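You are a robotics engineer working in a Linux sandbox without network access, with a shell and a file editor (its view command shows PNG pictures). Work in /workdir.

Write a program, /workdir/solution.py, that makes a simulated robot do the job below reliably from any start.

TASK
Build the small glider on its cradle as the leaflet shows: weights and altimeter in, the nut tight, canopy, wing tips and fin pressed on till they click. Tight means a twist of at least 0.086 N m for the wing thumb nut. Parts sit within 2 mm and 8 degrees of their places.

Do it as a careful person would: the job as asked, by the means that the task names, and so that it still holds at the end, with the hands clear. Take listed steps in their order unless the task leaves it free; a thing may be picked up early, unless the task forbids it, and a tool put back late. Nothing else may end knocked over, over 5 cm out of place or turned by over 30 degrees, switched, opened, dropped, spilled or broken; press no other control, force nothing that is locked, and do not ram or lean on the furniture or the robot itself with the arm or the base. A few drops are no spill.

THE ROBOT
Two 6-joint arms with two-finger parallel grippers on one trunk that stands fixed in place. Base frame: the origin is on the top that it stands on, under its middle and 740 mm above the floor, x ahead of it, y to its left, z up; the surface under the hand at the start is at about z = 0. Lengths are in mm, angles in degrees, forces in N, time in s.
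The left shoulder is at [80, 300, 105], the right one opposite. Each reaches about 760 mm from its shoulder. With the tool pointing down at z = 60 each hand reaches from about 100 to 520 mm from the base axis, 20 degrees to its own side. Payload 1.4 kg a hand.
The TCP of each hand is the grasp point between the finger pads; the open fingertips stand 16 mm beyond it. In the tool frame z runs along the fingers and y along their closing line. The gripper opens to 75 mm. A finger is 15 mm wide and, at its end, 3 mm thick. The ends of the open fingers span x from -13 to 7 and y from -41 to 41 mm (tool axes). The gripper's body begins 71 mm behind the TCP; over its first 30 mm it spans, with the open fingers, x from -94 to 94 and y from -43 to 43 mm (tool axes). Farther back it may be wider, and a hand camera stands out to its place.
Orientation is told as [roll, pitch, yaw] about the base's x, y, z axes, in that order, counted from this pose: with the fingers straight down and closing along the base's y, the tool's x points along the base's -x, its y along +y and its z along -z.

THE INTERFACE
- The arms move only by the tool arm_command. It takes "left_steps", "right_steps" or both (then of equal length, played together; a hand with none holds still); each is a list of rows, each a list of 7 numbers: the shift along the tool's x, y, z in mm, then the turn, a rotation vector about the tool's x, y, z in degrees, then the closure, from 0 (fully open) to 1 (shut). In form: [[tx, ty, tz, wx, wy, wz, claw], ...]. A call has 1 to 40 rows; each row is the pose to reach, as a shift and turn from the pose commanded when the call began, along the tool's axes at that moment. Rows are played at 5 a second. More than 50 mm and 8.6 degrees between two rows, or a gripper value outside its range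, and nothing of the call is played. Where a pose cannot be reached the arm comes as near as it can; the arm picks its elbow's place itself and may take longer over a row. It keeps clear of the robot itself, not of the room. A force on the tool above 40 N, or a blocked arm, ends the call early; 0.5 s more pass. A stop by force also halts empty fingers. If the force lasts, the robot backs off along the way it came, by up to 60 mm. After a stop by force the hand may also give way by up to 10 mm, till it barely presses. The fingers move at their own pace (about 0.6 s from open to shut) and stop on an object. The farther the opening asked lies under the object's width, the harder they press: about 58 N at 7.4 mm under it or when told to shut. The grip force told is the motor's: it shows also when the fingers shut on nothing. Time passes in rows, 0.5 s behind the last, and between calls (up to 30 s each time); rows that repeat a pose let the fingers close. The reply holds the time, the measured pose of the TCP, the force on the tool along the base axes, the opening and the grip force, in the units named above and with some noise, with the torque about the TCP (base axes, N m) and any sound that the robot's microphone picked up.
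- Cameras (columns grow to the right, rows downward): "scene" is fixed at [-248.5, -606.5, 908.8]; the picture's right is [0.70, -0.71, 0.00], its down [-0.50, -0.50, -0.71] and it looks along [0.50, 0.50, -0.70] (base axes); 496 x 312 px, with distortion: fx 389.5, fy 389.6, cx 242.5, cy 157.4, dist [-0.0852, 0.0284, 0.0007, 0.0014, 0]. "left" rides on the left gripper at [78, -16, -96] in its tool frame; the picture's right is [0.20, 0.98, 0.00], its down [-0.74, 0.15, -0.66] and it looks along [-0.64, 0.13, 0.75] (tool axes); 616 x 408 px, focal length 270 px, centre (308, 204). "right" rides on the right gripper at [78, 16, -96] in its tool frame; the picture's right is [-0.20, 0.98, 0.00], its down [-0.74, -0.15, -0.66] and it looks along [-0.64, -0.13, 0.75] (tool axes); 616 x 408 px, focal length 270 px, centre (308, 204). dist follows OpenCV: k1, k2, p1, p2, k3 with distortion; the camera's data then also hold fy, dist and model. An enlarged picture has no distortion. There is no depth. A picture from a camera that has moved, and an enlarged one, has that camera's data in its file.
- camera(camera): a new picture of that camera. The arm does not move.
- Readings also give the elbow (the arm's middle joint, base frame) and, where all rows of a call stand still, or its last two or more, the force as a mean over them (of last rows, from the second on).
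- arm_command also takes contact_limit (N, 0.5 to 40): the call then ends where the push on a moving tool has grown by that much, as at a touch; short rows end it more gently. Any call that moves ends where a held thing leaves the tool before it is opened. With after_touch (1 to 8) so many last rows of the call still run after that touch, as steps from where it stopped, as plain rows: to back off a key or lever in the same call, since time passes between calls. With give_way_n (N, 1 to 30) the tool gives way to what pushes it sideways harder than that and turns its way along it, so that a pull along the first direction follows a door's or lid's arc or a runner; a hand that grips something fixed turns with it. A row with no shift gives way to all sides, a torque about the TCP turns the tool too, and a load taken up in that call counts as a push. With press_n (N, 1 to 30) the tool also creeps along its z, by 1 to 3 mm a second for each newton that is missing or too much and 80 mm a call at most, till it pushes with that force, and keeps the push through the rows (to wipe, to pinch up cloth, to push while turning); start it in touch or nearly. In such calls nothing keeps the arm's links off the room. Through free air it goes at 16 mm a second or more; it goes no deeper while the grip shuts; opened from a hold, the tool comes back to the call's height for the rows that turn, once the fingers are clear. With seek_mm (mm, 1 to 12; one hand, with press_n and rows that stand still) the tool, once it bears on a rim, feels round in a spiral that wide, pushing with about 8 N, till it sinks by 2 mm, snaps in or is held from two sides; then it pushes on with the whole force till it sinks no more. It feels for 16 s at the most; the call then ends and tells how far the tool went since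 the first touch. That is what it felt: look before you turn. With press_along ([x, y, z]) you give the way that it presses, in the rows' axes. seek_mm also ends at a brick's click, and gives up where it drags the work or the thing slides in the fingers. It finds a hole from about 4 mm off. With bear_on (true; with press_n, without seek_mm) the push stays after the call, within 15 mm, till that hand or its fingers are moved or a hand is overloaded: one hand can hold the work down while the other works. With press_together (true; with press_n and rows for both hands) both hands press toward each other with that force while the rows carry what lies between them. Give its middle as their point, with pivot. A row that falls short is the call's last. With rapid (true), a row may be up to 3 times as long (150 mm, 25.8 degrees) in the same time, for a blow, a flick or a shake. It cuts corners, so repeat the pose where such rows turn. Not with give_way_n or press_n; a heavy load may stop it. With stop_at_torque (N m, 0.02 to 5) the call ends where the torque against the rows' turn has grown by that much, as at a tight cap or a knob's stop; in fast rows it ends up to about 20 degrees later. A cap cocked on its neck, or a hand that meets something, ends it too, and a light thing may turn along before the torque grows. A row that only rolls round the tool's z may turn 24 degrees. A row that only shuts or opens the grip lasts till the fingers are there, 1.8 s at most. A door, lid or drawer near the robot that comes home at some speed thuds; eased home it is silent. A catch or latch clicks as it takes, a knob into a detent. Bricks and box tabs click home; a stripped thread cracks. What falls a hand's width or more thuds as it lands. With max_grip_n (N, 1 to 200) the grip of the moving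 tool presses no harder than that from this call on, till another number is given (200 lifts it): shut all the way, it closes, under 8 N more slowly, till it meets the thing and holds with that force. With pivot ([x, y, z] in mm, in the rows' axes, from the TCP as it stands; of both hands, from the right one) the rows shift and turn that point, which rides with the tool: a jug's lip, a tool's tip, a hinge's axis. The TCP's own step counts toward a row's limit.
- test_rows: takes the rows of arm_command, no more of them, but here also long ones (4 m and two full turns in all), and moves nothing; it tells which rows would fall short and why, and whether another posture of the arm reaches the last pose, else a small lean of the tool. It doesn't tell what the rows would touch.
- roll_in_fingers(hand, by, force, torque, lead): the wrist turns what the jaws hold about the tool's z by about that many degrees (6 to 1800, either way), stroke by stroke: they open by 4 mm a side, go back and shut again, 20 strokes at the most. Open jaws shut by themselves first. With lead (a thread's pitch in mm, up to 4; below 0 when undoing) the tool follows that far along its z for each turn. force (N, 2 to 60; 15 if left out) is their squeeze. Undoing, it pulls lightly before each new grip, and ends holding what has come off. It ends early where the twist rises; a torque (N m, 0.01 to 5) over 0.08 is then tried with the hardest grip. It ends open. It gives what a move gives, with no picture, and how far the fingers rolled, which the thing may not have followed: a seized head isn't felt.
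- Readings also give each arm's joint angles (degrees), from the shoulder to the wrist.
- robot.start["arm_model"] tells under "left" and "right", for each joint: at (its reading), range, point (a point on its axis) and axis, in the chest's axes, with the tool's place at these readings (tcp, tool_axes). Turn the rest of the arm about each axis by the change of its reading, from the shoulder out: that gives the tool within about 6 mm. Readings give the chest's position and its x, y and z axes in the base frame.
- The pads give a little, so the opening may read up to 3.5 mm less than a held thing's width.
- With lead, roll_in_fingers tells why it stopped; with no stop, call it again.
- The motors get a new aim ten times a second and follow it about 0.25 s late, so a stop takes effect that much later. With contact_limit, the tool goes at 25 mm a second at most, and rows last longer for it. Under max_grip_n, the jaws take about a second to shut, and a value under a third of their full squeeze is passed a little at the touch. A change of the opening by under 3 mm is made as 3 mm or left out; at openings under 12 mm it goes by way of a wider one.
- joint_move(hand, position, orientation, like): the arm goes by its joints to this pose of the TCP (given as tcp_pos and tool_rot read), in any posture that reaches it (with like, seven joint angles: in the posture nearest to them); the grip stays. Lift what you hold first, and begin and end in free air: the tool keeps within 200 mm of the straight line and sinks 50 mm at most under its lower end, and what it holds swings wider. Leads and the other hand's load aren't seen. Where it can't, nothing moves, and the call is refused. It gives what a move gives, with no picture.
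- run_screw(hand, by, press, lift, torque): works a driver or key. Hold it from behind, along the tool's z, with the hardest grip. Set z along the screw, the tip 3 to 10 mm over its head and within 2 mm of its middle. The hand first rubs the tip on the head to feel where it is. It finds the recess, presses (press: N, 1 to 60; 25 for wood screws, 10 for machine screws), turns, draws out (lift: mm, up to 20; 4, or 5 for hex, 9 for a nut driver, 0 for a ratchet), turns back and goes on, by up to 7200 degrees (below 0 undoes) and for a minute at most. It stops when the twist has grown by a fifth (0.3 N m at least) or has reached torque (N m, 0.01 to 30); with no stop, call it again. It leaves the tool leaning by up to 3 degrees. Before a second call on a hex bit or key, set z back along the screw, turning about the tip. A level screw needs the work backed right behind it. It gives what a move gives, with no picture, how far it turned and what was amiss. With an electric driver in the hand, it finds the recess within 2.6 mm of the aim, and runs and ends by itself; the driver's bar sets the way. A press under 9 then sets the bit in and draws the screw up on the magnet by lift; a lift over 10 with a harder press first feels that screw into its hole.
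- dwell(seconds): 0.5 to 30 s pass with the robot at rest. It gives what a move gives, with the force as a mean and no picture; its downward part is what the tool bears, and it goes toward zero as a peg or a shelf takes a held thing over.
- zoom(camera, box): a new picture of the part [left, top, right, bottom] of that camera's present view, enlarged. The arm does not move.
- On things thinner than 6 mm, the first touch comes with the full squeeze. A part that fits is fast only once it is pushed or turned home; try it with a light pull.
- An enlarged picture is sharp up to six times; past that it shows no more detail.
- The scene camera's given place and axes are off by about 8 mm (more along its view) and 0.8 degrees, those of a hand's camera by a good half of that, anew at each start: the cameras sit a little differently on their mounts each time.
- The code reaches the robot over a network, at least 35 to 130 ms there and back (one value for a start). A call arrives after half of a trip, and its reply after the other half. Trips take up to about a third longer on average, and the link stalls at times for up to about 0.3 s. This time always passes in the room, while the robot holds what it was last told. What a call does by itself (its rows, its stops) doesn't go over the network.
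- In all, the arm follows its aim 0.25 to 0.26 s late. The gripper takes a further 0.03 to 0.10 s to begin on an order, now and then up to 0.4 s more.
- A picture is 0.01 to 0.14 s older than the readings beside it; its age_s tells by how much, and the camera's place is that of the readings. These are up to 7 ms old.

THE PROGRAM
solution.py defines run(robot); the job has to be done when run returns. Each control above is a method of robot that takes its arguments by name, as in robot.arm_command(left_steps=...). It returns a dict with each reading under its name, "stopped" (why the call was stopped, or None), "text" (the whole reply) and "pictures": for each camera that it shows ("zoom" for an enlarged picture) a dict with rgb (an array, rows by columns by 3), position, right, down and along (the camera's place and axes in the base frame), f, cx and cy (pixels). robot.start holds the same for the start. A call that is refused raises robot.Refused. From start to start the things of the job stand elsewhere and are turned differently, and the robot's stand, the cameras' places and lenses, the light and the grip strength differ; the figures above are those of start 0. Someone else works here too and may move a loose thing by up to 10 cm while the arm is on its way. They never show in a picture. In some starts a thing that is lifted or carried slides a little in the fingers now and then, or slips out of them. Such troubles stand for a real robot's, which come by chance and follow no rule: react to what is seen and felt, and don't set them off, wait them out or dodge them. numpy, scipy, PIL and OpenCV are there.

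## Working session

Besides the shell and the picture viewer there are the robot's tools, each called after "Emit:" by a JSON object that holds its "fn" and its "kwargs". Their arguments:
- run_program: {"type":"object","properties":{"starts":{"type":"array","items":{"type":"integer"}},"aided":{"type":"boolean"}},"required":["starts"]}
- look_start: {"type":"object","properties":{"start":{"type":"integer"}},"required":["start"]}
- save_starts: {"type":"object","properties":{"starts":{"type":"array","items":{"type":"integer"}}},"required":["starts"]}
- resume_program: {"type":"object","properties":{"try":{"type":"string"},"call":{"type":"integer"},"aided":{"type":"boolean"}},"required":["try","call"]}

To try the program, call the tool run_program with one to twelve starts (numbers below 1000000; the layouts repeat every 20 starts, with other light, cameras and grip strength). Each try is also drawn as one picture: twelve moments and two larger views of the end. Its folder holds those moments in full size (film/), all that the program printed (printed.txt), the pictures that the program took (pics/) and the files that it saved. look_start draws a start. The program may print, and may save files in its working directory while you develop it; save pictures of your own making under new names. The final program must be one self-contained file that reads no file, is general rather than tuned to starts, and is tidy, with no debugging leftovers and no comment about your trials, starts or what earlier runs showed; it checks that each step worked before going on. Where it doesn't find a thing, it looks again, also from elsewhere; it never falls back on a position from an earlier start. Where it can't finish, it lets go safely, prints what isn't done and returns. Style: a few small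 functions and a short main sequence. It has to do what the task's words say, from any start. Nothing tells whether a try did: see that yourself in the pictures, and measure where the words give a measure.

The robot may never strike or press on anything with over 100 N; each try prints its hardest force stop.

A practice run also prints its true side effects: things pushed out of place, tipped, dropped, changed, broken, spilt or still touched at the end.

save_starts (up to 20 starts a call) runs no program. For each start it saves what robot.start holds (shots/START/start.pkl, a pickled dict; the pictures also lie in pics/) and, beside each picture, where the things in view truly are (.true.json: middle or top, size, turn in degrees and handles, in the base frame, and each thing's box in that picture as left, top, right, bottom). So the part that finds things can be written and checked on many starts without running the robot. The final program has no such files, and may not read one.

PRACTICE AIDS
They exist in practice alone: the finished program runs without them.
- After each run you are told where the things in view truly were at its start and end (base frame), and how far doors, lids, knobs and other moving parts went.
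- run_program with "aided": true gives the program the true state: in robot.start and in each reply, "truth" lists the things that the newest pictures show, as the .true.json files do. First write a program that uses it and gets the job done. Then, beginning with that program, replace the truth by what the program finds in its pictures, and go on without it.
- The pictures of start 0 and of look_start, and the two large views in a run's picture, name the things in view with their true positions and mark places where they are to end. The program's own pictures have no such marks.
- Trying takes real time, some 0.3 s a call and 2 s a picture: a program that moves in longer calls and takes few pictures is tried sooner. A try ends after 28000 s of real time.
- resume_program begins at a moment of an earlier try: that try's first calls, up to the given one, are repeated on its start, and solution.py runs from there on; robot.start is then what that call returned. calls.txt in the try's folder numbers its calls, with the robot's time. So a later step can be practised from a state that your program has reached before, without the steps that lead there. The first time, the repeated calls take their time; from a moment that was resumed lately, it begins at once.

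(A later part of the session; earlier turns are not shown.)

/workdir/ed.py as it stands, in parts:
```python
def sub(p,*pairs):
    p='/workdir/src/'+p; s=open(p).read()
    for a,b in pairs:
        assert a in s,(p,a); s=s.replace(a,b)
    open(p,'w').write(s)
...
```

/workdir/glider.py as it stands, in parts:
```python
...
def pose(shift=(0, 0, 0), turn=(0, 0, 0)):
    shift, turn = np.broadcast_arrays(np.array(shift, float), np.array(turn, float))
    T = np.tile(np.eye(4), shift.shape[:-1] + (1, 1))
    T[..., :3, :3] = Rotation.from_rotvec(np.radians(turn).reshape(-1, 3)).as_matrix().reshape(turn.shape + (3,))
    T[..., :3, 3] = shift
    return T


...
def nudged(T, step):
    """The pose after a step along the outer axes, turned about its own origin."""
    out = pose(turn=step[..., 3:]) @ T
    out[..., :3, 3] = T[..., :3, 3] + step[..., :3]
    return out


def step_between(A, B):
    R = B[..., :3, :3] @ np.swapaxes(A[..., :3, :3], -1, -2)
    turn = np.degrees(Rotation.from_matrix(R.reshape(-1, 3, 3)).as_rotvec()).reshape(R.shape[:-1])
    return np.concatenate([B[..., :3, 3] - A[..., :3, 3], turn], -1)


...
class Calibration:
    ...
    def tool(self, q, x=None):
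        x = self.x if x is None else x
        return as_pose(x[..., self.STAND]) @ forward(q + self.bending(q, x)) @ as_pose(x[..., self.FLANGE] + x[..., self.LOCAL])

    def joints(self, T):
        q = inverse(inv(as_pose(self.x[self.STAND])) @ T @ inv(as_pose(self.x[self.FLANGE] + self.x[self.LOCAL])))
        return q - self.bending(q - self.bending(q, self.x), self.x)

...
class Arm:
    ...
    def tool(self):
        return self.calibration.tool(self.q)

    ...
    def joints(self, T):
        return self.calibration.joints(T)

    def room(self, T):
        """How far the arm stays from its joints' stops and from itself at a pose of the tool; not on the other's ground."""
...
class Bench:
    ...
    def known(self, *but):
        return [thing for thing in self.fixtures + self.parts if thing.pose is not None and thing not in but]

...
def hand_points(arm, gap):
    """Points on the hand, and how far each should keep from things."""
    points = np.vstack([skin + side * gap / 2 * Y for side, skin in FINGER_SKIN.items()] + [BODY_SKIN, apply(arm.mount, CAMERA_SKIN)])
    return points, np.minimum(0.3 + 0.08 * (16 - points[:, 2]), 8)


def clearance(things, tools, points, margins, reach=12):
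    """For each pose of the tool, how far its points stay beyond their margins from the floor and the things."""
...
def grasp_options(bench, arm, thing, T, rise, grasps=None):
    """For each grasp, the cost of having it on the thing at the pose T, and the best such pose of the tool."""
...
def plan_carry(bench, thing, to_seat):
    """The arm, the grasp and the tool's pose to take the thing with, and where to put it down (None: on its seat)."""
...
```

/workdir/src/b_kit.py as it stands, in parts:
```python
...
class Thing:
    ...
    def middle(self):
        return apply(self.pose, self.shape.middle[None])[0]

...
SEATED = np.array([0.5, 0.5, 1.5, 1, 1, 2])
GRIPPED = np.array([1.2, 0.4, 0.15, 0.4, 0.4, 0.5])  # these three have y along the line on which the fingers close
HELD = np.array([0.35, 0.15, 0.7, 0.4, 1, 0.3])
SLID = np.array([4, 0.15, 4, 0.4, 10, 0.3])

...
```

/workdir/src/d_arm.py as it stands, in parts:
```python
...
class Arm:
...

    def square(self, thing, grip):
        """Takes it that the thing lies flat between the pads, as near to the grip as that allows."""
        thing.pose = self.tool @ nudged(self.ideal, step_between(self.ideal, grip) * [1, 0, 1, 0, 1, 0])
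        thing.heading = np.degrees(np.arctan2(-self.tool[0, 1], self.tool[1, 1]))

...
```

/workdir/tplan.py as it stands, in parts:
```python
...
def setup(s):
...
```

```bash
cd /workdir && cat src/g_move.py src/h_skills.py
```

```text
# ------------------------------------------------------------------------------------------------------ fine motions

def pushing(arm, q, point):
    """By how much the aim has to lead the joints for each N that a point of the tool is to push down with."""
    lifts = apply(arm.calibration.tool(q[..., None, :] + 0.01 * np.eye(6)), point[None])[..., 0, 2]
    lifts = lifts - apply(arm.calibration.tool(q), point[None])[..., 2]
    return -np.degrees(lifts / 0.01) / STIFFNESS


def glide(arm, tools, force=0.0, **options):
    """Takes the tool through the poses, leading each joint by its friction, and pushes down meanwhile."""
    path = arm.joints(tools)
    path = path + arm.lead + FRICTION * np.tanh(np.gradient(path, axis=0) / 0.08) + force * pushing(arm, path, 16 * Z)
    arm.play(path, **options)


def shaken(path, first, last):
    """The path with a dying tremble on it, and a rest at its end."""
    tremble = np.linspace(first, last, len(path)) * (-1) ** np.arange(len(path))
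    return [*(path + np.outer(tremble, SHAKE)), path[-1]]


def dipped(arm, q, height):
    """The joint angles after the shoulder alone has moved the tool down by so much."""
    return q + np.eye(6)[1] * np.degrees(height / (norm(forward(q)[:2, 3]) - SHOULDER))


def straight(q):
    """How far the shoulder alone can lower the tool before that takes it noticeably sideways."""
    x, y, z = forward(q)[:3, 3]
    return max(2.2 * np.hypot(x, y) / (abs(z) + 1), 6)


def miss(arm, target, point):
    """By what step a frame that rides with the tool would miss its place, if the shoulder alone lowered it there."""
    q = arm.q
    for _ in range(3):
        step = step_between(arm.calibration.tool(q) @ point, target @ point)
        q = dipped(arm, q, -step[2])
    return step


def hover(arm, target, height, tolerance, point=np.eye(4)):
    """Brings the tool to rest so high over the target that the shoulder alone can take it the rest of the way.

    Tells whether it was there already.
    """
    goal, arm.lead[1] = dipped(arm, arm.joints(target), -height), 0
    for attempt in range(6):
        above = arm.tool[2, 3] - target[2, 3] - height
        error = miss(arm, target, point)
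        note("   hover", attempt, error.round(2), "above %.1f" % above, "lead", arm.lead.round(2))
        if norm(error[:2]) < tolerance and norm(error[3:]) < 2.5 * tolerance + 0.5 and abs(above) < 4:
            return attempt == 0
        rows = int(np.clip(abs(above) / 2.5, 8, 16))
        share = np.minimum(np.arange(1, rows + 1) / (rows if above > 6 else 2), 1)
        arm.play(shaken(arm.aim + np.outer(share, goal + arm.lead - arm.aim), 1.3, 0.3))
        astray = abs(arm.tool[2, 3] - target[2, 3] - height) > 3
        arm.lead = np.clip(arm.lead + 0.4 * (goal - arm.q) * [1, astray, 1, 1, 1, 1], -2, 2)
    if norm(miss(arm, target, point)[:2]) > 8:
        raise Setback("the hand does not get there")
    return False


def height_over(arm, target, point):
    return (arm.tool @ point)[2, 3] - (target @ point)[2, 3]


def dip(arm, target, force, point=np.eye(4)):
    """Lowers the hovering tool to the target by the shoulder alone, so that friction keeps the other joints in place.

    Tells how far it stays above.
    """
    for _ in range(5):
        above = height_over(arm, target, point)
        note("   dip above %.1f" % above, step_between(arm.tool @ point, target @ point).round(1), arm.force, (arm.aim - arm.q).round(2))
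        if above < 1 or arm.force[2] > force:
            break
        start = np.r_[arm.aim[0], max(arm.aim[1], arm.q[1] + 0.5), arm.aim[2:]]
        end = dipped(arm, start, max(above, 2))
        arm.play([*np.linspace(start, end, int(above / 2.5) + 2), end])
    arm.lead[1] = 0.3
    return height_over(arm, target, point)


def sink(arm, target, force, point=np.eye(4)):
    """Lowers the trembling tool straight to the target, or till it bears the force. Tells how far it stays above."""
    push, before = 0.0, np.inf
    for _ in range(14):
        above = height_over(arm, target, point)
        note("   sink above %.1f push %.1f" % (above, push), step_between(arm.tool @ point, target @ point).round(1), arm.force, (arm.aim - arm.q).round(2))
        if above < 0.8 or (before - above < 1 and (arm.force[2] > force or push > force + 3)):
            break
        push = push + 2.5 if before - above < 1.5 else max(push - 1, 0)
        step = min(above, 3 if push else 7)
        end = arm.joints(raised(target, above - step)) + arm.lead + push * pushing(arm, arm.q, point[:3, 3])
        arm.play(shaken(np.linspace(arm.aim, end, 7)[1:], 1.2, 0.5))
        before = above
    return above


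def press(arm, point, least, most):
    """Pushes straight down with a point of the tool, harder and harder, till it clicks."""
    start, give = arm.q + arm.lead, pushing(arm, arm.q, point)
    for force in range(least, most + 1, 3):
        if arm.clicked:
            break
        end = start + force * give
        arm.play([*np.linspace(arm.aim, end, 4)[1:], end])
        note("   press", force, arm.force, apply(arm.tool, point[None])[0].round(2))


def relax(arm):
    """Takes most of the force off the tool where it stands."""
    arm.lead[1] = 0
    arm.play(arm.route(arm.q + arm.lead, pace=0.4))


def rise(arm, height, opening=None):
    """Lifts the tool straight up from where it stands."""
    start = arm.q + arm.lead
    path = [lifted(arm, start, h) for h in np.linspace(0, 1, 9)[1:] ** 1.5 * (height + 5)]
    arm.play(shaken(np.array(path), 0.6, 0.3), opening)


def grip(arm, opening, force=200):
    arm.play([arm.aim] * (5 if force == 200 else 6), opening, max_grip_n=force)


# ------------------------------------------------------------------------------------------------------------ skills

def park(bench, arm):
    q = np.array([arm.sign * 15, -15, 100, 80, 90, 0.0])
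    if norm(arm.aim - q) > 1:
        travel(bench, arm, q)


def alone(bench, arm):
    """Clears the other arm out of this one's way."""
    park(bench, bench.other(arm))


def visit(bench, point, distance, bearings=(None,), but=None, details=()):
    """Looks at the point with the hand that sees it best, if it can be along one of the bearings."""
    options = [(*viewpoint(bench, arm, point, distance, bearing, but), arm) for arm in bench.arms for bearing in bearings if not arm.held]
    cost, q, arm = min(options, key=lambda option: option[0] + np.nan_to_num(norm(option[1] - option[2].q)) / 200)
    if np.isinf(cost):
        return None
    alone(bench, arm)
    travel(bench, arm, q, OPEN)
    return bench.look(arm, *details)


def get_ready(bench):
    """Finds the cameras' places on the hands, the board's place before the robot, and the loose parts."""
    for arm in bench.arms:
        arm.play(arm.route(lifted(arm, arm.q, 60)))
        for bearing in (-35, -50, -20, -5):
            arm.calibration = Calibration(np.r_[arm.base[:3, 3] - [390, -70, 0], 0, 0, 0], [45, 65, 3, 0.7, 0.7, 2])
            arm.jump(np.array([arm.sign * bearing, -8, 88, 82, 90, 0.0]))
            if bearing == -35:
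                bench.calibrate_mount(arm)
            if bench.look(arm).trust > 0.55:
                break
        else:
            raise Setback("the board is not to be seen")
        park(bench, arm)
    middle = np.mean([arm.stand - arm.base[:3, 3] for arm in bench.arms], 0)
    bench.fixtures.append(Thing("camera mast", mast_shape(), pose(middle), STILL))
    checkpoint(bench, 'ready')
    survey(bench, [thing for thing in bench.parts if thing.pose is None])
    checkpoint(bench, 'survey')


def inspect(bench, thing):
    """Takes a close look at a loose thing from its side, to be sure how it lies. Forgets it if it is not there."""
    place, side = thing.middle, thing.pose[:3, 1]
    bearings = [[None], [side, -side]][len(thing.twins) == 1], [X, Y], [-Y, -X], [Y], [-Y]
    for choices in bearings:
        view = visit(bench, place, 210, choices, thing)
        thing.pose = None
        if view and view.trust > 0.55 and bench.find(view, thing) > 0.7:
            return True
    thing.pose = thing.sighting = None
    return False


def survey(bench, wanted, *hints):
    """Searches the table for loose things, first round the hints."""
    points = [*hints, (-150, 80), (-150, 280), (-150, -120), (40, -100), (20, -330), (60, 100), (-280, 0), (-170, -330), (-300, 200),
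              (-300, -200), (200, -250), (200, -60), (-60, 420)]
    for distance, bearings in ((290, [None]), (220, [Y, -Y])):
        for point in points:
            view = visit(bench, np.r_[point, BOARD_TOP], distance, bearings)
            spotted = [thing for thing in wanted if view and view.trust > 0.55 and bench.find(view, thing)]
            wanted = [thing for thing in wanted if not (thing in spotted and inspect(bench, thing))]
            if not wanted:
                return
    raise Setback("the %s is not to be found" % wanted[0].name)


def locate(bench, thing):
    """Makes sure by a close look where the thing is, and searches for it if it is gone."""
    if thing.pose is not None:
        view = visit(bench, thing.middle, 210, but=thing, details=[detail(thing)])
        if view and seen(view, thing):
            return
    hints = [] if thing.pose is None else [thing.middle[:2]]
    thing.pose, thing.sighting, thing.placed = None, None, False
    survey(bench, [thing], *hints)


def detail(thing, T=None):
    """The part of a thing that is worth an enlarged picture."""
    T = thing.pose if T is None else T
    size = min(norm(thing.shape.high - thing.shape.low), 70)
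    return apply(T, np.array([[0, 0, thing.shape.middle[2] * 0.7]]))[0], size + 15


def seen(view, thing):
    share, count = view.shares.get(thing, (0, 0))
    return share > 0.55 and count > 15


def widest(bench, arm, thing, tool, width):
    """The opening that leaves the fingers most room between the thing and its neighbours."""
    openings = np.minimum(width + 2 * np.array([2.5, 4, 6, 9]), OPEN)
    points = [hand_points(arm, opening) for opening in openings]
    rooms = [clearance(bench.known(thing), tool[None], p, m - 3 * (p[:, 2] > 8))[0] for p, m in points]
    return openings[np.argmax(np.minimum(rooms, (openings - width) / 2) + openings / 50)]


def pick(bench, thing, to_seat):
    arm, grasp, tool, relay = plan_carry(bench, thing, to_seat)
    hold = inv(thing.pose) @ tool
    opening = widest(bench, arm, thing, tool, grasp.width)
    top = headroom(bench, arm, tool)
    alone(bench, arm)
    travel(bench, arm, lifted(arm, arm.joints(tool), top + 10), opening)
    last = min(straight(arm.joints(tool)), 14)
    for height, tolerance in ((top - 10 - last, 2.0), (-thing.deeper, 1.0)):
        if not seen(bench.look(arm, detail(thing)), thing):
            raise Setback("it is not where it was")
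        hover(arm, raised(thing.pose @ hold, height), last, tolerance)
    if not -2.5 < dip(arm, raised(thing.pose @ hold, -thing.deeper), 7) < 2 + thing.deeper:
        raise Setback("the fingers met something")
    grip(arm, 0)
    note("gap", arm.gap, grasp.width)
    if not arm.holds(grasp.width):
        raise Setback("the fingers did not close on it")
    arm.ideal, thing.slack = inv(hold), GRIPPED
    arm.square(thing, inv(arm.tool) @ thing.pose)
    view = bench.look(arm, detail(thing))
    arm.held, arm.grip = thing, arm.mount @ inv(view.camera) @ thing.pose
    note("grip", step_between(inv(hold), arm.grip), seen(view, thing))
    arm.width, arm.relay, thing.slack = grasp.width, relay, HELD
    bench.sounds.clear()
    rise(arm, 30)


def let_go(bench, arm, slack):
    thing = arm.held
    relax(arm)
    thing.pose, thing.slack, arm.held = arm.tool @ arm.grip, slack, None
    grip(arm, widest(bench, arm, thing, arm.tool, arm.width))
    rise(arm, headroom(bench, arm, arm.tool))


def withdraw(bench, arm):
    relax(arm)
    if not arm.held and arm.gap > 0.4:
        grip(arm, min(arm.gap + 2 * SPARE, OPEN))
    rise(arm, headroom(bench, arm, arm.tool))


def best_twin(bench, arm, T, rise):
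    """The cost of having the held thing at the pose T or one that looks the same, and the tool's pose for it."""
    cost, tools = grasp_options(bench, arm, arm.held, T, rise, [Grasp(inv(arm.grip), arm.width, 0)])
    return cost[0], tools[0]


def put_down(bench, arm):
    thing, place = arm.held, arm.relay
    hold = inv(place) @ raised(best_twin(bench, arm, raised(place, 3), 25)[1], -3)
    travel(bench, arm, lifted(arm, arm.joints(place @ hold), 30))
    bench.look(arm)
    hover(arm, place @ hold, min(straight(arm.q), 10), 2.0)
    dip(arm, raised(place @ hold, -1.5), 5)
    let_go(bench, arm, LYING * 1.5)
    thing.pose = nudged(thing.pose, step_between(thing.pose, place @ hold @ arm.grip) * [0, 0, 1, 1, 1, 0])
    thing.sighting = None
    if not seen(bench.look(arm, detail(thing)), thing):
        raise Setback("it did not stay where it was put down")


def insert(bench, arm):
    """Lowers the held thing into its hole or onto its pins. Returns the point of the tool that has to reach the seat."""
    thing, spare = arm.held, arm.held.drop + 2
    options = [(*best_twin(bench, arm, raised(thing.tilted(tilt), spare), thing.entry - spare + 12), tilt) for tilt in thing.tilts]
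    cost, tool, _ = min(options, key=lambda option: option[0] + option[2] / 4)
    note("seat", [(round(o[0], 1), o[2]) for o in options])
    if cost > 12:
        arm.relay = min(relay_places(bench, thing), key=lambda place: best_twin(bench, arm, raised(place, 3), 25)[0])
        raise Setback("it cannot be placed as it is held")
    twin = inv(raised(thing.goal, spare)) @ tool @ arm.grip

    def target(shift, height):
        return pose(shift + height * Z) @ thing.goal @ twin @ inv(arm.grip)

    def look():
        bench.look(arm, (raised(thing.goal, thing.entry)[:3, 3], detail(thing)[1] + 10))
        return arm.grip @ inv(twin)

    travel(bench, arm, lifted(arm, arm.joints(target(0, thing.entry)), 28))
    if thing.overhangs:
        steady(bench, bench.other(arm))
    depth = unit((thing.goal[:3, 3] - (arm.tool @ arm.mount)[:3, 3]) * [1, 1, 0])
    for offset in [k * depth for k in (0, 1.2, -1.2, 0, 2.4, -2.4)]:
        shift = offset + thing.aside * X
        for tolerance in (1.0, 0.6, 0.7, 0.8):
            point = look()
            if hover(arm, target(shift, thing.entry), 7, tolerance, point):
                break
        dip(arm, target(shift, thing.entry - 3), 6, point)
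        sink(arm, target(offset - thing.aside / 2 * X, thing.drop), 7, point)
        point = look()
        level = (arm.tool @ point)[2, 3] - thing.goal[2, 3]
        note("insert", step_between(thing.goal, arm.tool @ point).round(2))
        if arm.clicked or level < thing.drop + (5 if thing.button else 2.5):
            return point[:3, 3]
        rise(arm, thing.entry - level + 10)
    raise Setback("it does not go in")


def fingertip_pose(arm, spot, least_lean):
    """The most upright pose that has the fingertips on the spot, leaning away from the arm's base; and its merit."""
    x, y, _ = spot - arm.stand
    leans = np.arange(least_lean, 55, 5)
    tools = pose(spot) @ turned(Z, np.degrees(np.arctan2(y, x))) @ turned(Y, 180 - leans) @ pose((-5, 0, -16))
    merits = np.minimum(arm.room(raised(tools, 25)), 10) - leans / 50
    return tools[merits.argmax()], merits.max()


def come_down(bench, arm, tool):
    """Lowers the shut fingers from close above till they bear."""
    hover(arm, tool, 8, 1.5)
    dip(arm, tool, 7)


def steady(bench, arm):
    """Bears down on the wing, so that the nose stays down while the tail is pressed."""
    tool = fingertip_pose(arm, apply(bench.wing.pose, np.array([[-10, 75 * arm.sign, 7.45]]))[0], 30)[0]
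    travel(bench, arm, lifted(arm, arm.joints(tool), 25), 0)
    bench.look(arm)
    come_down(bench, arm, tool)
    press(arm, FINGERTIP, 12, 12)


def push_home(bench, thing):
    """Presses a part that sits loosely on its seat with the shut fingers."""
    def button():
        return apply(thing.pose, np.array([thing.button]))[0]

    arm = max(bench.arms, key=lambda arm: fingertip_pose(arm, button(), 10)[1])
    alone(bench, arm)
    travel(bench, arm, lifted(arm, arm.joints(fingertip_pose(arm, button(), 10)[0]), 25), 0)
    if thing.overhangs:
        steady(bench, bench.other(arm))
    bench.look(arm, detail(thing))
    come_down(bench, arm, fingertip_pose(arm, button(), 10)[0])
    press(arm, FINGERTIP, 9, 39)
    withdraw(bench, arm)
    if thing.overhangs:
        withdraw(bench, bench.other(arm))
    bench.look(arm, detail(thing))
    if not arm.clicked:
        raise Setback("it does not click")


def best_stroke(bench, nut):
    """The arm that can turn the nut farthest in one go, and the tool's poses on that way in the nut's frame."""
    yaws, options = np.arange(360, -360, -7.5), []
    for arm, lean in itertools.product(bench.arms, range(-30, 31, 5)):
        tools = turned(Z, yaws) @ pose(5 * Z, 180 * Y) @ turned(Y, lean) @ pose((0.6, 0, -16))
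        usable = arm.room(nut.goal @ tools) > 6
        usable &= clearance(bench.known(nut), nut.goal @ tools, *hand_points(arm, 40)) > 1
        ends = np.flatnonzero(~np.r_[False, usable, False])
        k = np.diff(ends).argmax()
        options.append((np.diff(ends)[k] - (lean / 10) ** 2, arm, tools[ends[k]:ends[k + 1] - 1]))
    return max(options, key=lambda option: option[0])[1:]


def twist(arm):
    """The torque against tightening in N m, friction included: the mean of the reading and of the last joint's lag."""
    return (arm.reply[arm.side + "_moment"][2] + (arm.aim - arm.q)[5] * STIFFNESS[5] / 1000) / 2


def tighten(bench, nut):
    """Screws the nut down stroke by stroke, in short steps once it is near its seat, till it resists firmly."""
    arm, stroke = best_stroke(bench, nut)
    note('stroke', arm.side, len(stroke), arm.joints(nut.goal @ stroke[[0, -1]]).round(0))
    axis, idle = pose(nut.goal[:3, 3] * [1, 1, 0]), [0.075]
    alone(bench, arm)
    travel(bench, arm, lifted(arm, arm.joints(raised(axis, nut.pose[2, 3]) @ stroke[0]), 25), 40)
    bench.look(arm)
    hover(arm, raised(axis, nut.pose[2, 3]) @ stroke[0], 12, 2)
    for _ in range(int(4000 / 7.5 / len(stroke))):
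        if not seen(bench.look(arm, detail(nut)), nut):
            raise Setback("it has left the bolt")
        level = nut.pose[2, 3] - nut.goal[2, 3]
        note('level', level, step_between(nut.goal, nut.pose), step_between(axis, nut.goal))
        hover(arm, raised(axis, nut.pose[2, 3]) @ stroke[0], 0, 1.6)
        grip(arm, 0, 35)
        tools = raised(axis, (arm.tool @ inv(stroke[0]))[2, 3]) @ stroke
        for piece in np.array_split(tools[1:], 1 if level > 2.2 else (len(tools) - 1) // 3):
            glide(arm, piece, 5)
            tight = twist(arm) > np.median(idle) + 0.14
            note('turned', round(twist(arm), 3), arm.gap, arm.force, arm.reply[arm.side + '_moment'], (arm.aim - arm.q).round(2), step_between(piece[-1], arm.tool).round(1))
            if tight:
                break
            idle.append(twist(arm))
        glide(arm, piece[[-1, -1]])
        grip(arm, 40)
        if tight and level < 2.5:
            return rise(arm, 30)
        glide(arm, raised(axis, nut.pose[2, 3] + 1) @ stroke[::-1])
    raise Setback("it does not get tight")
```

```bash
cd /workdir && cat src/i_main.py src/z_dev.py build.py ed.py lg.py g.py tplan.py
```

```text
# ----------------------------------------------------------------------------------------------------------- the job

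def mount(bench, arm):
    """Sets the held part on its seat, presses it home if it clicks, and lets go."""
    thing = arm.held
    point = insert(bench, arm)
    checkpoint(bench, 'in%d' % bench.parts.index(thing))
    if thing.button:
        press(arm, point, 6, 33)
    let_go(bench, arm, SEATED)
    thing.pose, thing.placed = raised(thing.goal, thing.proud), True
    if thing.overhangs:
        withdraw(bench, bench.other(arm))
    if not seen(bench.look(arm, detail(thing)), thing):
        locate(bench, thing)


def finish(bench, thing):
    """Checks that a placed part sits on its seat, and makes it fast."""
    off = step_between(raised(thing.goal, thing.proud), thing.pose)
    loose = thing.button and not bench.arms[0].clicked
    note('seated', off, loose)
    if norm(off[:2]) > 3 or off[2] > (6 if loose or thing.proud else 2.5):
        thing.placed = False
        raise Setback("it does not sit in its place")
    if loose:
        push_home(bench, thing)
    elif thing is bench.nut:
        tighten(bench, thing)
    thing.done, thing.slack = True, MOUNTED


def recover(bench, thing):
    """Frees the hands after a setback, and finds out where the part is now."""
    for arm in bench.arms:
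        if arm.held and (arm.clicked or not arm.holds(arm.width)):
            thing.pose, thing.slack, thing.placed, arm.held = arm.tool @ arm.grip, SEATED, arm.clicked, None
        if arm.tool[2, 3] < 150:
            withdraw(bench, arm)
        arm.lead = np.zeros(6)
    if not bench.holder(thing):
        locate(bench, thing)


def advance(bench, thing, to_seat):
    """Takes the next step with a part."""
    arm = bench.holder(thing)
    if thing.placed:
        finish(bench, thing)
    elif not arm:
        pick(bench, thing, to_seat)
    elif arm.relay is None:
        mount(bench, arm)
    else:
        put_down(bench, arm)


def pursue(bench, thing, reached, to_seat=True):
    """Works on a part till the aim is reached, and takes the work up again after setbacks."""
    upset, setbacks = False, 0
    for step in range(30):
        if reached():
            return
        try:
            if upset:
                recover(bench, thing)
            upset = False
            advance(bench, thing, to_seat)
            checkpoint(bench, 'p%d_%d%s' % (bench.parts.index(thing), step, '' if to_seat else 'x'))
        except (Setback, bench.robot.Refused) as trouble:
            print(f"{thing.name}: {trouble}")
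            note("SETBACK", thing.name, trouble)
            upset, setbacks = True, setbacks + 1
            if setbacks > 5:
                break
    raise Setback(f"giving up on the {thing.name}")


def clear_of_wing(bench, thing):
    """Whether a loose thing can still be grasped once the wing is on."""
    above = apply(inv(bench.wing.goal), thing.middle[None] + 60 * Z)
    return not bench.holder(thing) and bench.wing.shape.distance(above, 60)[0] > 40


def leave(bench):
    """Puts down what is still held, and takes the hands away."""
    for arm in bench.arms:
        try:
            if arm.held:
                withdraw(bench, arm)
                arm.relay = min(relay_places(bench, arm.held), key=lambda T: best_twin(bench, arm, raised(T, 3), 25)[0])
                put_down(bench, arm)
            park(bench, arm)
        except (Setback, bench.robot.Refused) as trouble:
            print(f"{arm.side} hand: {trouble}")


def run(robot):
    bench = Bench(robot)
    try:
        get_ready(bench)
        for thing in bench.parts:
            if thing is bench.wing:
                pursue(bench, bench.nut, lambda: clear_of_wing(bench, bench.nut), to_seat=False)
            pursue(bench, thing, lambda: thing.done)
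    except (Setback, robot.Refused) as trouble:
        print(trouble)
    leave(bench)
    missing = [thing.name for thing in bench.parts if not thing.done]
    print("Not done: " + ", ".join(missing) if missing else "The glider is built.")


# DEV
import os, pickle, time
np.set_printoptions(linewidth=200, suppress=True, precision=2)
DEV = dict(n=0, dir='dbg', quiet=False, robot=None)
def overlay(picture, camera, items, hand=()):
    im = (255 * (picture.rgb / 255.) ** 0.75).astype(np.uint8)
    items = list(items) + [(a, b) for a, b, _ in hand]
    for i, (sh, T) in enumerate(items):
        for u in visible_edges(picture, camera, sh, T, [(a, b, 0) for j, (a, b) in enumerate(items) if j != i], 4)['uv']:
            x, y = np.rint(u).astype(int); im[y, x] = (255, 0, 255)
    return im[::-1, ::-1]
def save(ims, tag):
    os.makedirs(DEV['dir'], exist_ok=True); DEV['n'] += 1
    cv2.imwrite('%s/%03d.jpg' % (DEV['dir'], DEV['n']), np.hstack(ims)[..., ::-1], [cv2.IMWRITE_JPEG_QUALITY, 93]); return '#%d' % DEV['n']
def note(*a, picture=None):
    if picture:
        view, pic, thing, T = picture; a += (save([overlay(pic, view.camera, [(thing.shape, T)])], 'find'),)
    if not DEV['quiet']: print('[%d]' % getattr(DEV['robot'], 'count', 0), *a, flush=True, file=DEV.get('log'))
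_look = Bench.look
def look(self, arm, *details):
    before = arm.tool; grip = arm.grip
    v = _look(self, arm, *details)
    tag = save([overlay(p, v.camera, [(t.shape, t.pose) for t in self.known()], v.hand) for p in v.pictures], 'look')
    note(' look', tag, arm.side[0], 'trust %.2f' % v.trust, step_between(before, arm.tool).round(1), ' '.join('%s:%.2f/%d' % (t.name[:5], s, n) for t, (s, n) in v.shares.items() if n > 15 and (s < 0.7 or t is arm.held)),
         ('grip ' + str(step_between(grip, arm.grip).round(1))) if arm.held else '')
    return v
Bench.look = look
class Recorder:
    def __init__(s, robot):
        s.robot, s.start, s.Refused, s.count = robot, robot.start, robot.Refused, 0
        s.file = open('rec.pkl', 'wb'); pickle.dump(robot.start, s.file)
    def __getattr__(s, name):
        def call(**kw):
            r = getattr(s.robot, name)(**kw); s.count += 1
            small = dict(r, pictures={k: dict(p, rgb=cv2.imencode('.jpg', p['rgb'], [cv2.IMWRITE_JPEG_QUALITY, 92])[1]) for k, p in (r.get('pictures') or {}).items() if name in ('camera', 'zoom')})
            pickle.dump((name, kw, small), s.file); s.file.flush()
            extra = {k: v for k, v in r.items() if not k.startswith(('left', 'right', 'chest')) and k not in ('text', 'clock', 'pictures', 'truth', 'moving') and v}
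            if extra or 'out of reach' in r['text']: note('REPLY', name, extra, [l for l in r['text'].split('\n') if not l.startswith(('left', 'right', 'chest', 'clock'))])
            return r
        return call
_run = run
def run(robot):
    global Bench, get_ready, clear_of_wing
    DEV['robot'] = robot = Recorder(robot); t = time.time(); DEV['log'] = open('log.txt', 'w')
    spec = open('/workdir/resume.txt').read().split()
    if spec:
        bench = resume(robot, *spec[:2]); original = Bench
        class Maker:
            def __call__(s, robot): globals()['Bench'] = original; return bench
        Bench, get_ready = Maker(), lambda bench: None
        if bench.wing.placed or bench.holder(bench.wing): clear_of_wing = lambda *a: True
        exec(' '.join(spec[2:]), globals(), dict(bench=bench))
    try: _run(robot)
    finally: print('real %.0f s, cpu %.0f s' % (time.time() - t, time.process_time()))

def checkpoint(bench, name):
    robots = [bench.robot]; bench.robot = None
    for a in bench.arms: a.robot = None; a.reply = None
    kept = [t.sighting for t in bench.parts]
    for t in bench.parts: t.sighting = None
    pickle.dump((bench, DEV['robot'].count, DEV['n']), open('cp_%s.pkl' % name, 'wb'))
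    for t, k in zip(bench.parts, kept): t.sighting = k
    bench.robot = robots[0]
    for a in bench.arms: a.robot = robots[0]
    note('CHECKPOINT', name)
def restore(robot, path):
    bench, count, n = pickle.load(open(path, 'rb')); bench.robot = robot; robot.count = count; DEV['n'] = n
    for a in bench.arms:
        a.robot = robot
        if 'left_tcp_pos' in robot.start:
            q = a.q; a.take_in(robot.start); assert norm(q - a.q) < 1.5, 'wrong moment'
    return bench
def refresh(bench):
    fixtures, parts = make_kit()
    for old, new in zip(bench.fixtures[:3] + bench.parts, fixtures + parts):
        for k, v in vars(new).items():
            if k not in ('pose', 'slack', 'carrier', 'sighting', 'done', 'placed', 'heading') or k not in vars(old): setattr(old, k, v)
    bench.canopy, bench.wing, bench.nut = (bench.parts[k] for k in (3, 4, 6))
    return bench
def resume(robot, run, name):
    import glob
    return refresh(restore(robot, glob.glob('/workdir/runs/%s*/cp_%s.pkl' % (run, name))[0]))
if os.path.exists('/workdir/exp.py'): exec(open('/workdir/exp.py').read())
import glob,sys,re
src=''.join(open(f).read() for f in sorted(glob.glob('/workdir/src/[a-y]_*.py')))
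open('/workdir/glider.py','w').write(src+open('/workdir/src/z_dev.py').read())
final=''.join(l for l in src.splitlines(True) if not re.match(r'\s*(note|checkpoint)\(',l)).rstrip()+'\n'
compile(final,'final','exec'); open('/workdir/final.py','w').write(final)
open('/workdir/solution.py','w').write(final if sys.argv[1:]==['final'] else "import sys, shutil\nshutil.copy('/workdir/glider.py', 'glider_used.py')\nsys.path.insert(0, '/workdir')\nfrom glider import run\n")
def sub(p,*pairs):
    p='/workdir/src/'+p; s=open(p).read()
    for a,b in pairs:
        assert a in s,(p,a); s=s.replace(a,b)
    open(p,'w').write(s)
def cut(p,start,end,new):
    p='/workdir/src/'+p; s=open(p).read(); i=s.index(start); j=s.index(end,i) if end else len(s)
    open(p,'w').write(s[:i]+new+s[j:])
# lg.py RUN [regex to keep] [from call] [to call]
import sys,glob,re
d=sorted(glob.glob('/workdir/runs/%s*'%sys.argv[1]))[-1]
pat=sys.argv[2] if len(sys.argv)>2 and sys.argv[2] else r'^\[\d+\] \S'
lo=int(sys.argv[3]) if len(sys.argv)>3 else 0; hi=int(sys.argv[4]) if len(sys.argv)>4 else 10**9
for l in open(d+'/log.txt'):
    m=re.match(r'\[(\d+)\]',l)
    if m and lo<=int(m[1])<=hi and re.search(pat,l) and ('travel' not in l or 'travel' in pat): print(re.sub(r' +',' ',l.rstrip()).replace('[ ','[')[:170])
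# g.py RUN n1 n2 ... : stack dbg pictures into pics/a.png
import sys,glob,cv2,numpy as np
d=sorted(glob.glob('/workdir/runs/%s*'%sys.argv[1]))[-1]
ims=[cv2.imread('%s/dbg/%03d.jpg'%(d,int(n))) for n in sys.argv[2:]]
tiles=[im[:,k:k+616] for im in ims for k in range(0,im.shape[1],616)]
while len(tiles)%2: tiles.append(tiles[0]*0)
tiles=[cv2.resize(t,(616,408)) for t in tiles]
cv2.imwrite('/workdir/pics/a.png',np.vstack([np.hstack(tiles[k:k+2]) for k in range(0,len(tiles),2)]))
from glider import *
import json,sys,time
def setup(s):
    st=pickle.load(open(f'shots/{s}/start.pkl','rb'))
    class R: start=st
    b=Bench(R); th={}
    for c in ['scene','left','right']:
        for t in json.load(open(f'shots/{s}/pics/000_{c}.true.json'))['things']: th[(t['name'],tuple(t['centre']))]=t
    th=list(th.values()); F=np.array([t for t in th if 'fusel' in t['name']][0]['centre'])*[1,1,0]
    for a in b.arms: a.calibration=Calibration(np.r_[a.base[:3,3]-F,0,0,0],spread(1,1))
    W=[t for t in th if 'weight' in t['name']]
    for p in b.parts:
        if p.pose is None:
            t=(W.pop() if W else None) if 'weight' in p.name else ([t for t in th if p.name in t['name']] or [None])[0]
            if t: p.pose=p.lying(p.rests[1 if t['tilt'] else 0],np.array(t['centre'])-F,t['yaw']+90)
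    return b,F
if __name__=='__main__':
  DEV['quiet']=True
  for s in map(int,sys.argv[1:]):
    b,F=setup(s); out=[]; t0=time.time()
    for p in b.parts:
        txt=''
        for leg in range(4 if p.pose is not None else 0):
            try: arm,g,T,place=plan_carry(b,p,True)
            except Setback as e: txt+='FAIL'; break
            txt+='%s%d'%(arm.side[0],round(np.degrees(np.arccos(abs(g.tool[2,2])))))
            if place is None: break
            p.pose=place; txt+='>'
        p.pose=p.goal; out.append(p.name[:4]+':'+txt)
    print(s,F[:2],' '.join(out),'%.0fs'%(time.time()-t0),flush=True)
```

```bash
cd /workdir && cat > e.py <<'EOF'
from ed import *
sub('b_kit.py',
 ("GRIPPED = np.array([1.2, 0.4, 0.15, 0.4, 0.4, 0.5])","GRIPPED = np.array([0.7, 1.5, 0.15, 0.4, 0.4, 0.5])"),
 ("HELD = np.array([0.35, 0.15, 0.7, 0.4, 1, 0.3])","HELD = np.array([0.35, 0.35, 0.7, 0.4, 1, 0.3])"),
 ("SLID = np.array([4, 0.15, 4, 0.4, 10, 0.3])","SLID = np.array([4, 0.4, 4, 0.4, 10, 0.3])"))
sub('d_arm.py',
 ('''    def square(self, thing, grip):
        """Takes it that the thing lies flat between the pads, as near to the grip as that allows."""
        thing.pose = self.tool @ nudged(self.ideal, step_between(self.ideal, grip) * [1, 0, 1, 0, 1, 0])''',
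  '''    def square(self, thing, grip, centred=False):
        """Takes it that the thing lies flat between the pads, as near to the grip as that allows."""
        thing.pose = self.tool @ nudged(self.ideal, step_between(self.ideal, grip) * [1, not centred, 1, 0, 1, 0])'''))
sub('h_skills.py',("arm.square(thing, inv(arm.tool) @ thing.pose)","arm.square(thing, inv(arm.tool) @ thing.pose, centred=True)"))
EOF
python e.py && python build.py && cat > t.py <<'EOF'
from tplan import *
for s in (5,6,2,14):
    b,F=setup(s); print(s,F)
    for p in b.parts[:7]:
        if p.pose is not None: print('  ',p.name,p.middle.round(0),p.pose[:3,2].round(2),p.pose[:3,0].round(2))
EOF
python t.py; python - <<'EOF'
import cv2,numpy as np
ims=[cv2.resize(cv2.imread(f'/workdir/shots/{s}/pics/000_scene.png'),None,fx=1.6,fy=1.6) for s in (5,6,2,14)]
cv2.imwrite('/workdir/pics/a.png',np.vstack([np.hstack(ims[:2]),np.hstack(ims[2:])]))
EOF
```

```text
5 [413.   0.   0.]
   front weight [-173.  124.   22.] [0. 0. 1.] [-0.54 -0.84  0.  ]
   altimeter [-17.  64.  22.] [0. 0. 1.] [-0.34 -0.94  0.  ]
   canopy [-140.  189.   19.] [0. 0. 1.] [-0.99 -0.14  0.  ]
   wing [  80. -265.   29.] [0. 0. 1.] [1. 0. 0.]
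   washer [-135. -110.   22.] [0. 0. 1.] [1. 0. 0.]
   nut [130.  43.  15.] [0. 0. 1.] [-0.16 -0.99  0.  ]
6 [363. -50.   0.]
   front weight [-220.  268.    6.] [1. 0. 0.] [ 0.  0. -1.]
   altimeter [-46. 133.  22.] [0. 0. 1.] [-0.9  -0.44  0.  ]
   canopy [-85. 238.  19.] [0. 0. 1.] [-0.98  0.21  0.  ]
   wing [  80. -265.   29.] [0. 0. 1.] [1. 0. 0.]
   washer [-135. -110.   22.] [0. 0. 1.] [1. 0. 0.]
   nut [  17. -282.   15.] [0. 0. 1.] [-0.53 -0.85  0.  ]
2 [ 413. -100.    0.]
   front weight [-224.  135.    6.] [-1.  0.  0.] [-0.  0. -1.]
   rear weight [-279.   24.   13.] [0. 0. 1.] [-0.98  0.17  0.  ]
   altimeter [ -1. 145.  22.] [0. 0. 1.] [-0.71 -0.71  0.  ]
   canopy [-34. 221.  19.] [0. 0. 1.] [0.77 0.64 0.  ]
   wing [  80. -265.   29.] [0. 0. 1.] [1. 0. 0.]
   washer [-135. -110.   22.] [0. 0. 1.] [1. 0. 0.]
   nut [ 148. -272.   15.] [0. 0. 1.] [ 0.47 -0.88  0.  ]
14 [ 363. -100.    0.]
   front weight [-159.   37.   22.] [0. 0. 1.] [-0.97 -0.26  0.  ]
   rear weight [-225.  164.    6.] [1. 0. 0.] [ 0.  0. -1.]
   altimeter [-28. 127.  22.] [0. 0. 1.] [-0.99  0.14  0.  ]
   canopy [-146.  213.   19.] [0. 0. 1.] [ 0.96 -0.29  0.  ]
   wing [  80. -265.   29.] [0. 0. 1.] [1. 0. 0.]
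   washer [-135. -110.   22.] [0. 0. 1.] [1. 0. 0.]
   nut [ 164. -268.   15.] [0. 0. 1.] [-0.81 -0.59  0.  ]
```

View /workdir/pics/a.png

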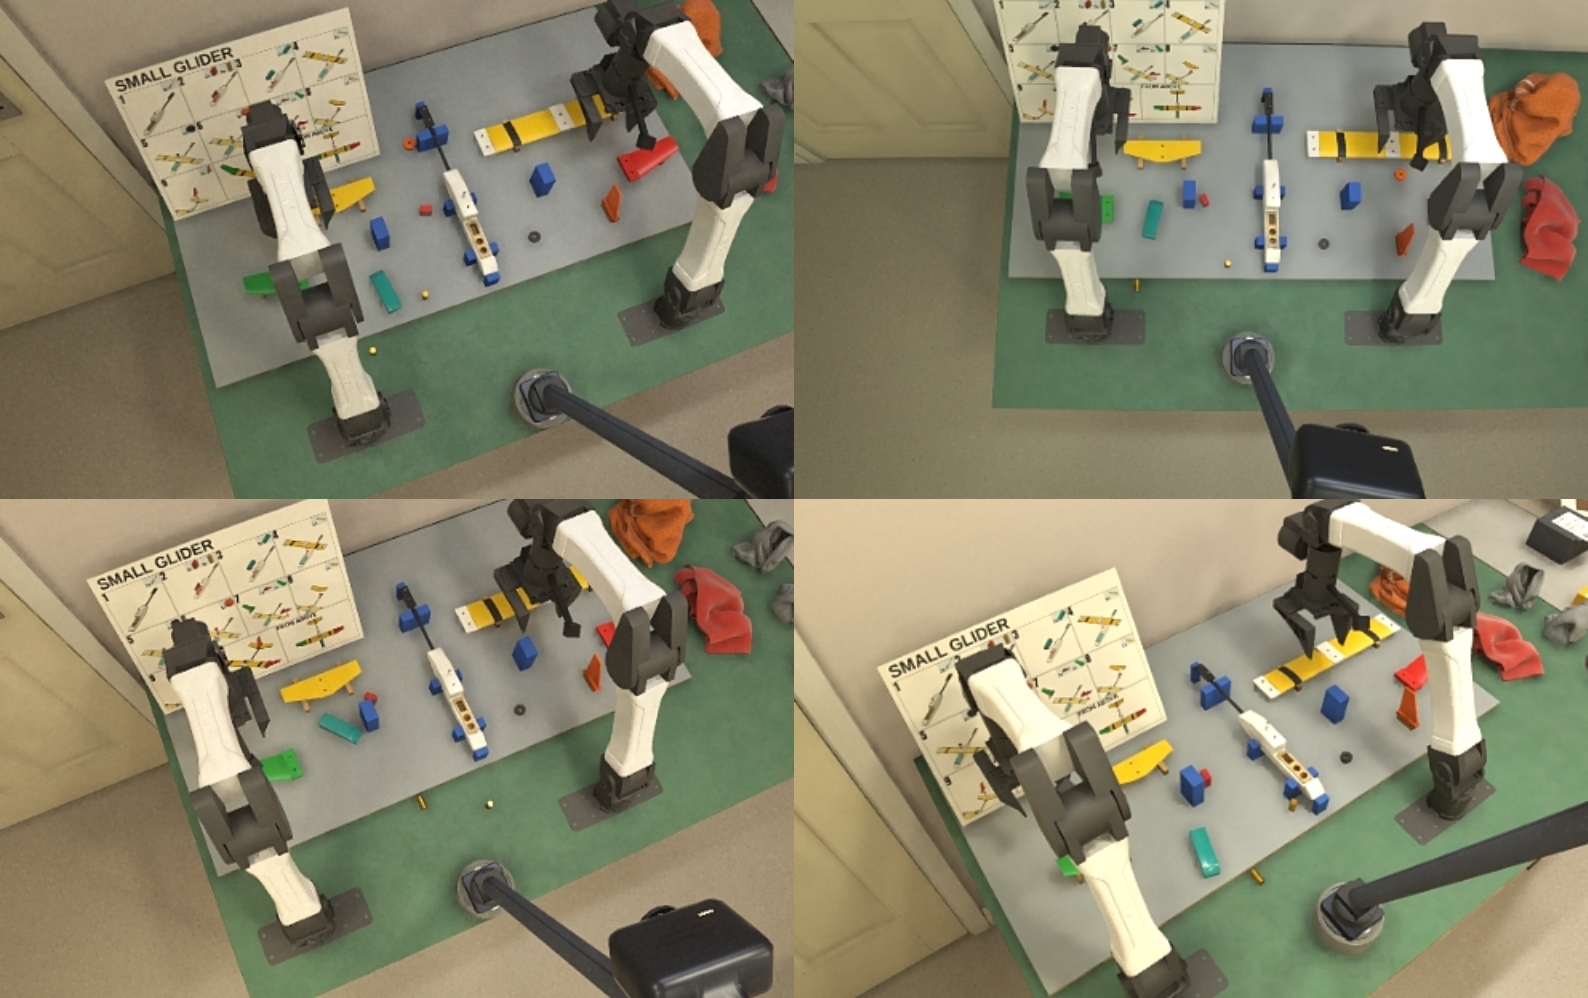

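```bash
cd /workdir && cat > t.py <<'EOF'
from tplan import *
for s,k in ((6,0),(2,0),(14,1)):
    b,F=setup(s); p=b.parts[k]; print(s,F)
    for arm in b.arms:
        c,tools=grasp_options(b,arm,p,p.pose,30)
        for i in np.argsort(c+[g.cost for g in p.grasps])[:5]:
            if np.isfinite(c[i]):
                g=p.grasps[i]; T=tools[i]
                print('  ',arm.side,round(c[i],1),round(g.cost,1),'z in thing',g.tool[:3,2].round(2),'z world',T[:3,2].round(2),'q',arm.joints(T).round(0),'room',arm.room(T).round(1),clearance(b.known(p),T[None],*hand_points(arm,20)).round(1))
    for leg in range(4):
        arm,g,T,place=plan_carry(b,p,True)
        print(arm.side,g.tool[:3,2].round(2),T[:3,2].round(2),None if place is None else (place[:3,3].round(0),place[:3,2].round(2)))
        if place is None: break
        p.pose=place
EOF
python t.py
```

```text
6 [363. -50.   0.]
   left 3.6 13.8 z in thing [-1.  0. -0.] z world [ 0.    0.5  -0.87] q [-55.   2. 135.  68.  74. -59.] room 11.8 [-0.7]
   left 3.6 13.8 z in thing [ 1.  0. -0.] z world [ 0.    0.5  -0.87] q [-55.   2. 135.  68.  74. -59.] room 11.8 [-0.7]
   left 5.5 12.4 z in thing [-1.    0.   -0.09] z world [ 0.09  0.5  -0.86] q [-59.  -0. 136.  68.  71. -62.] room 9.4 [-1.1]
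   left 5.5 12.4 z in thing [ 1.    0.   -0.09] z world [ 0.09  0.5  -0.86] q [-59.  -0. 136.  68.  71. -62.] room 9.4 [-1.1]
   left 7.3 11.1 z in thing [-0.98  0.   -0.17] z world [ 0.17  0.49 -0.85] q [-64.  -2. 138.  67.  68. -66.] room 7.0 [-1.6]
[0] plan front weight 26.9 3.6 13.8 0.0 0.1 8
left [-1.  0. -0.] [ 0.    0.5  -0.87] (array([-134.,   94.,   15.]), array([-0.5 ,  0.87,  0.  ]))
[0] plan front weight 5.5 1.7 3.4 0.5 0.1 0
left [-0.64  0.   -0.77] [ 0.38 -0.66 -0.64] None
2 [ 413. -100.    0.]
   left 1.5 4.1 z in thing [-0.71  0.   -0.71] z world [ 0.71  0.   -0.71] q [-85.   5. 130.  40.  45. -83.] room 35.5 [0.4]
   left 1.5 4.1 z in thing [ 0.71  0.   -0.71] z world [ 0.71 -0.   -0.71] q [-85.   5. 130.  40.  45. -83.] room 35.5 [0.4]
   left 1.3 4.8 z in thing [ 0.77  0.   -0.64] z world [ 0.64 -0.   -0.77] q [-82.   4. 129.  40.  50. -79.] room 38.7 [0.7]
   left 1.3 4.8 z in thing [-0.77  0.   -0.64] z world [ 0.64  0.   -0.77] q [-82.   4. 129.  40.  50. -79.] room 38.7 [0.7]
   left 1.3 4.8 z in thing [ 0.77  0.   -0.64] z world [ 0.64 -0.   -0.77] q [-96.  15. 132.  39.  50.  82.] room 35.9 [0.7]
   right 1.5 4.1 z in thing [-0.71  0.   -0.71] z world [ 0.71  0.   -0.71] q [ 86.  19. 112.  45. 135.  84.] room 33.9 [0.4]
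   right 1.5 4.1 z in thing [ 0.71  0.   -0.71] z world [ 0.71 -0.   -0.71] q [ 86.  19. 112.  45. 135.  84.] room 33.9 [0.4]
   right 1.3 4.8 z in thing [ 0.77  0.   -0.64] z world [ 0.64 -0.   -0.77] q [ 83.  18. 111.  45. 130.  81.] room 36.5 [0.7]
   right 1.3 4.8 z in thing [-0.77  0.   -0.64] z world [ 0.64  0.   -0.77] q [ 83.  18. 111.  45. 130.  81.] room 36.5 [0.7]
   right 1.3 4.8 z in thing [ 0.77  0.   -0.64] z world [ 0.64 -0.   -0.77] q [ 95.  27. 114.  44. 130. -84.] room 34.2 [0.7]
[0] plan front weight 6.1 1.5 4.1 0.6 0.1 0
left [-0.71  0.   -0.71] [ 0.71  0.   -0.71] None
14 [ 363. -100.    0.]
   left 1.5 4.1 z in thing [ 0.71  0.   -0.71] z world [ 0.71  0.   -0.71] q [-96.   2. 133.  51.  45. -99.] room 19.1 [0.4]
   left 1.5 4.1 z in thing [-0.71  0.   -0.71] z world [ 0.71 -0.   -0.71] q [-96.   2. 133.  51.  45. -99.] room 19.1 [0.4]
   left 1.3 4.8 z in thing [ 0.77  0.   -0.64] z world [ 0.64  0.   -0.77] q [-93.  -0. 133.  50.  50. -94.] room 24.1 [0.7]
   left 1.3 4.8 z in thing [-0.77  0.   -0.64] z world [ 0.64 -0.   -0.77] q [-93.  -0. 133.  50.  50. -94.] room 24.1 [0.7]
   left 1.3 4.8 z in thing [ 0.77  0.   -0.64] z world [ 0.64  0.   -0.77] q [-108.   14.  133.   48.   52.   66.] room 36.5 [0.7]
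   right 1.5 4.1 z in thing [ 0.71  0.   -0.71] z world [ 0.71  0.   -0.71] q [ 94.  27. 101.  56. 135.  96.] room 22.2 [0.4]
   right 1.5 4.1 z in thing [-0.71  0.   -0.71] z world [ 0.71 -0.   -0.71] q [ 94.  27. 101.  56. 135.  96.] room 22.2 [0.4]
   right 1.3 4.8 z in thing [ 0.77  0.   -0.64] z world [ 0.64  0.   -0.77] q [ 92.  25. 101.  55. 130.  93.] room 25.5 [0.7]
   right 1.3 4.8 z in thing [-0.77  0.   -0.64] z world [ 0.64 -0.   -0.77] q [ 92.  25. 101.  55. 130.  93.] room 25.5 [0.7]
   right 1.3 4.8 z in thing [ 0.77  0.   -0.64] z world [ 0.64  0.   -0.77] q [102.  35. 101.  55. 129. -74.] room 33.3 [0.7]
[0] plan rear weight 6.1 1.5 4.1 0.6 0.1 0
right [ 0.71  0.   -0.71] [ 0.71  0.   -0.71] None
```

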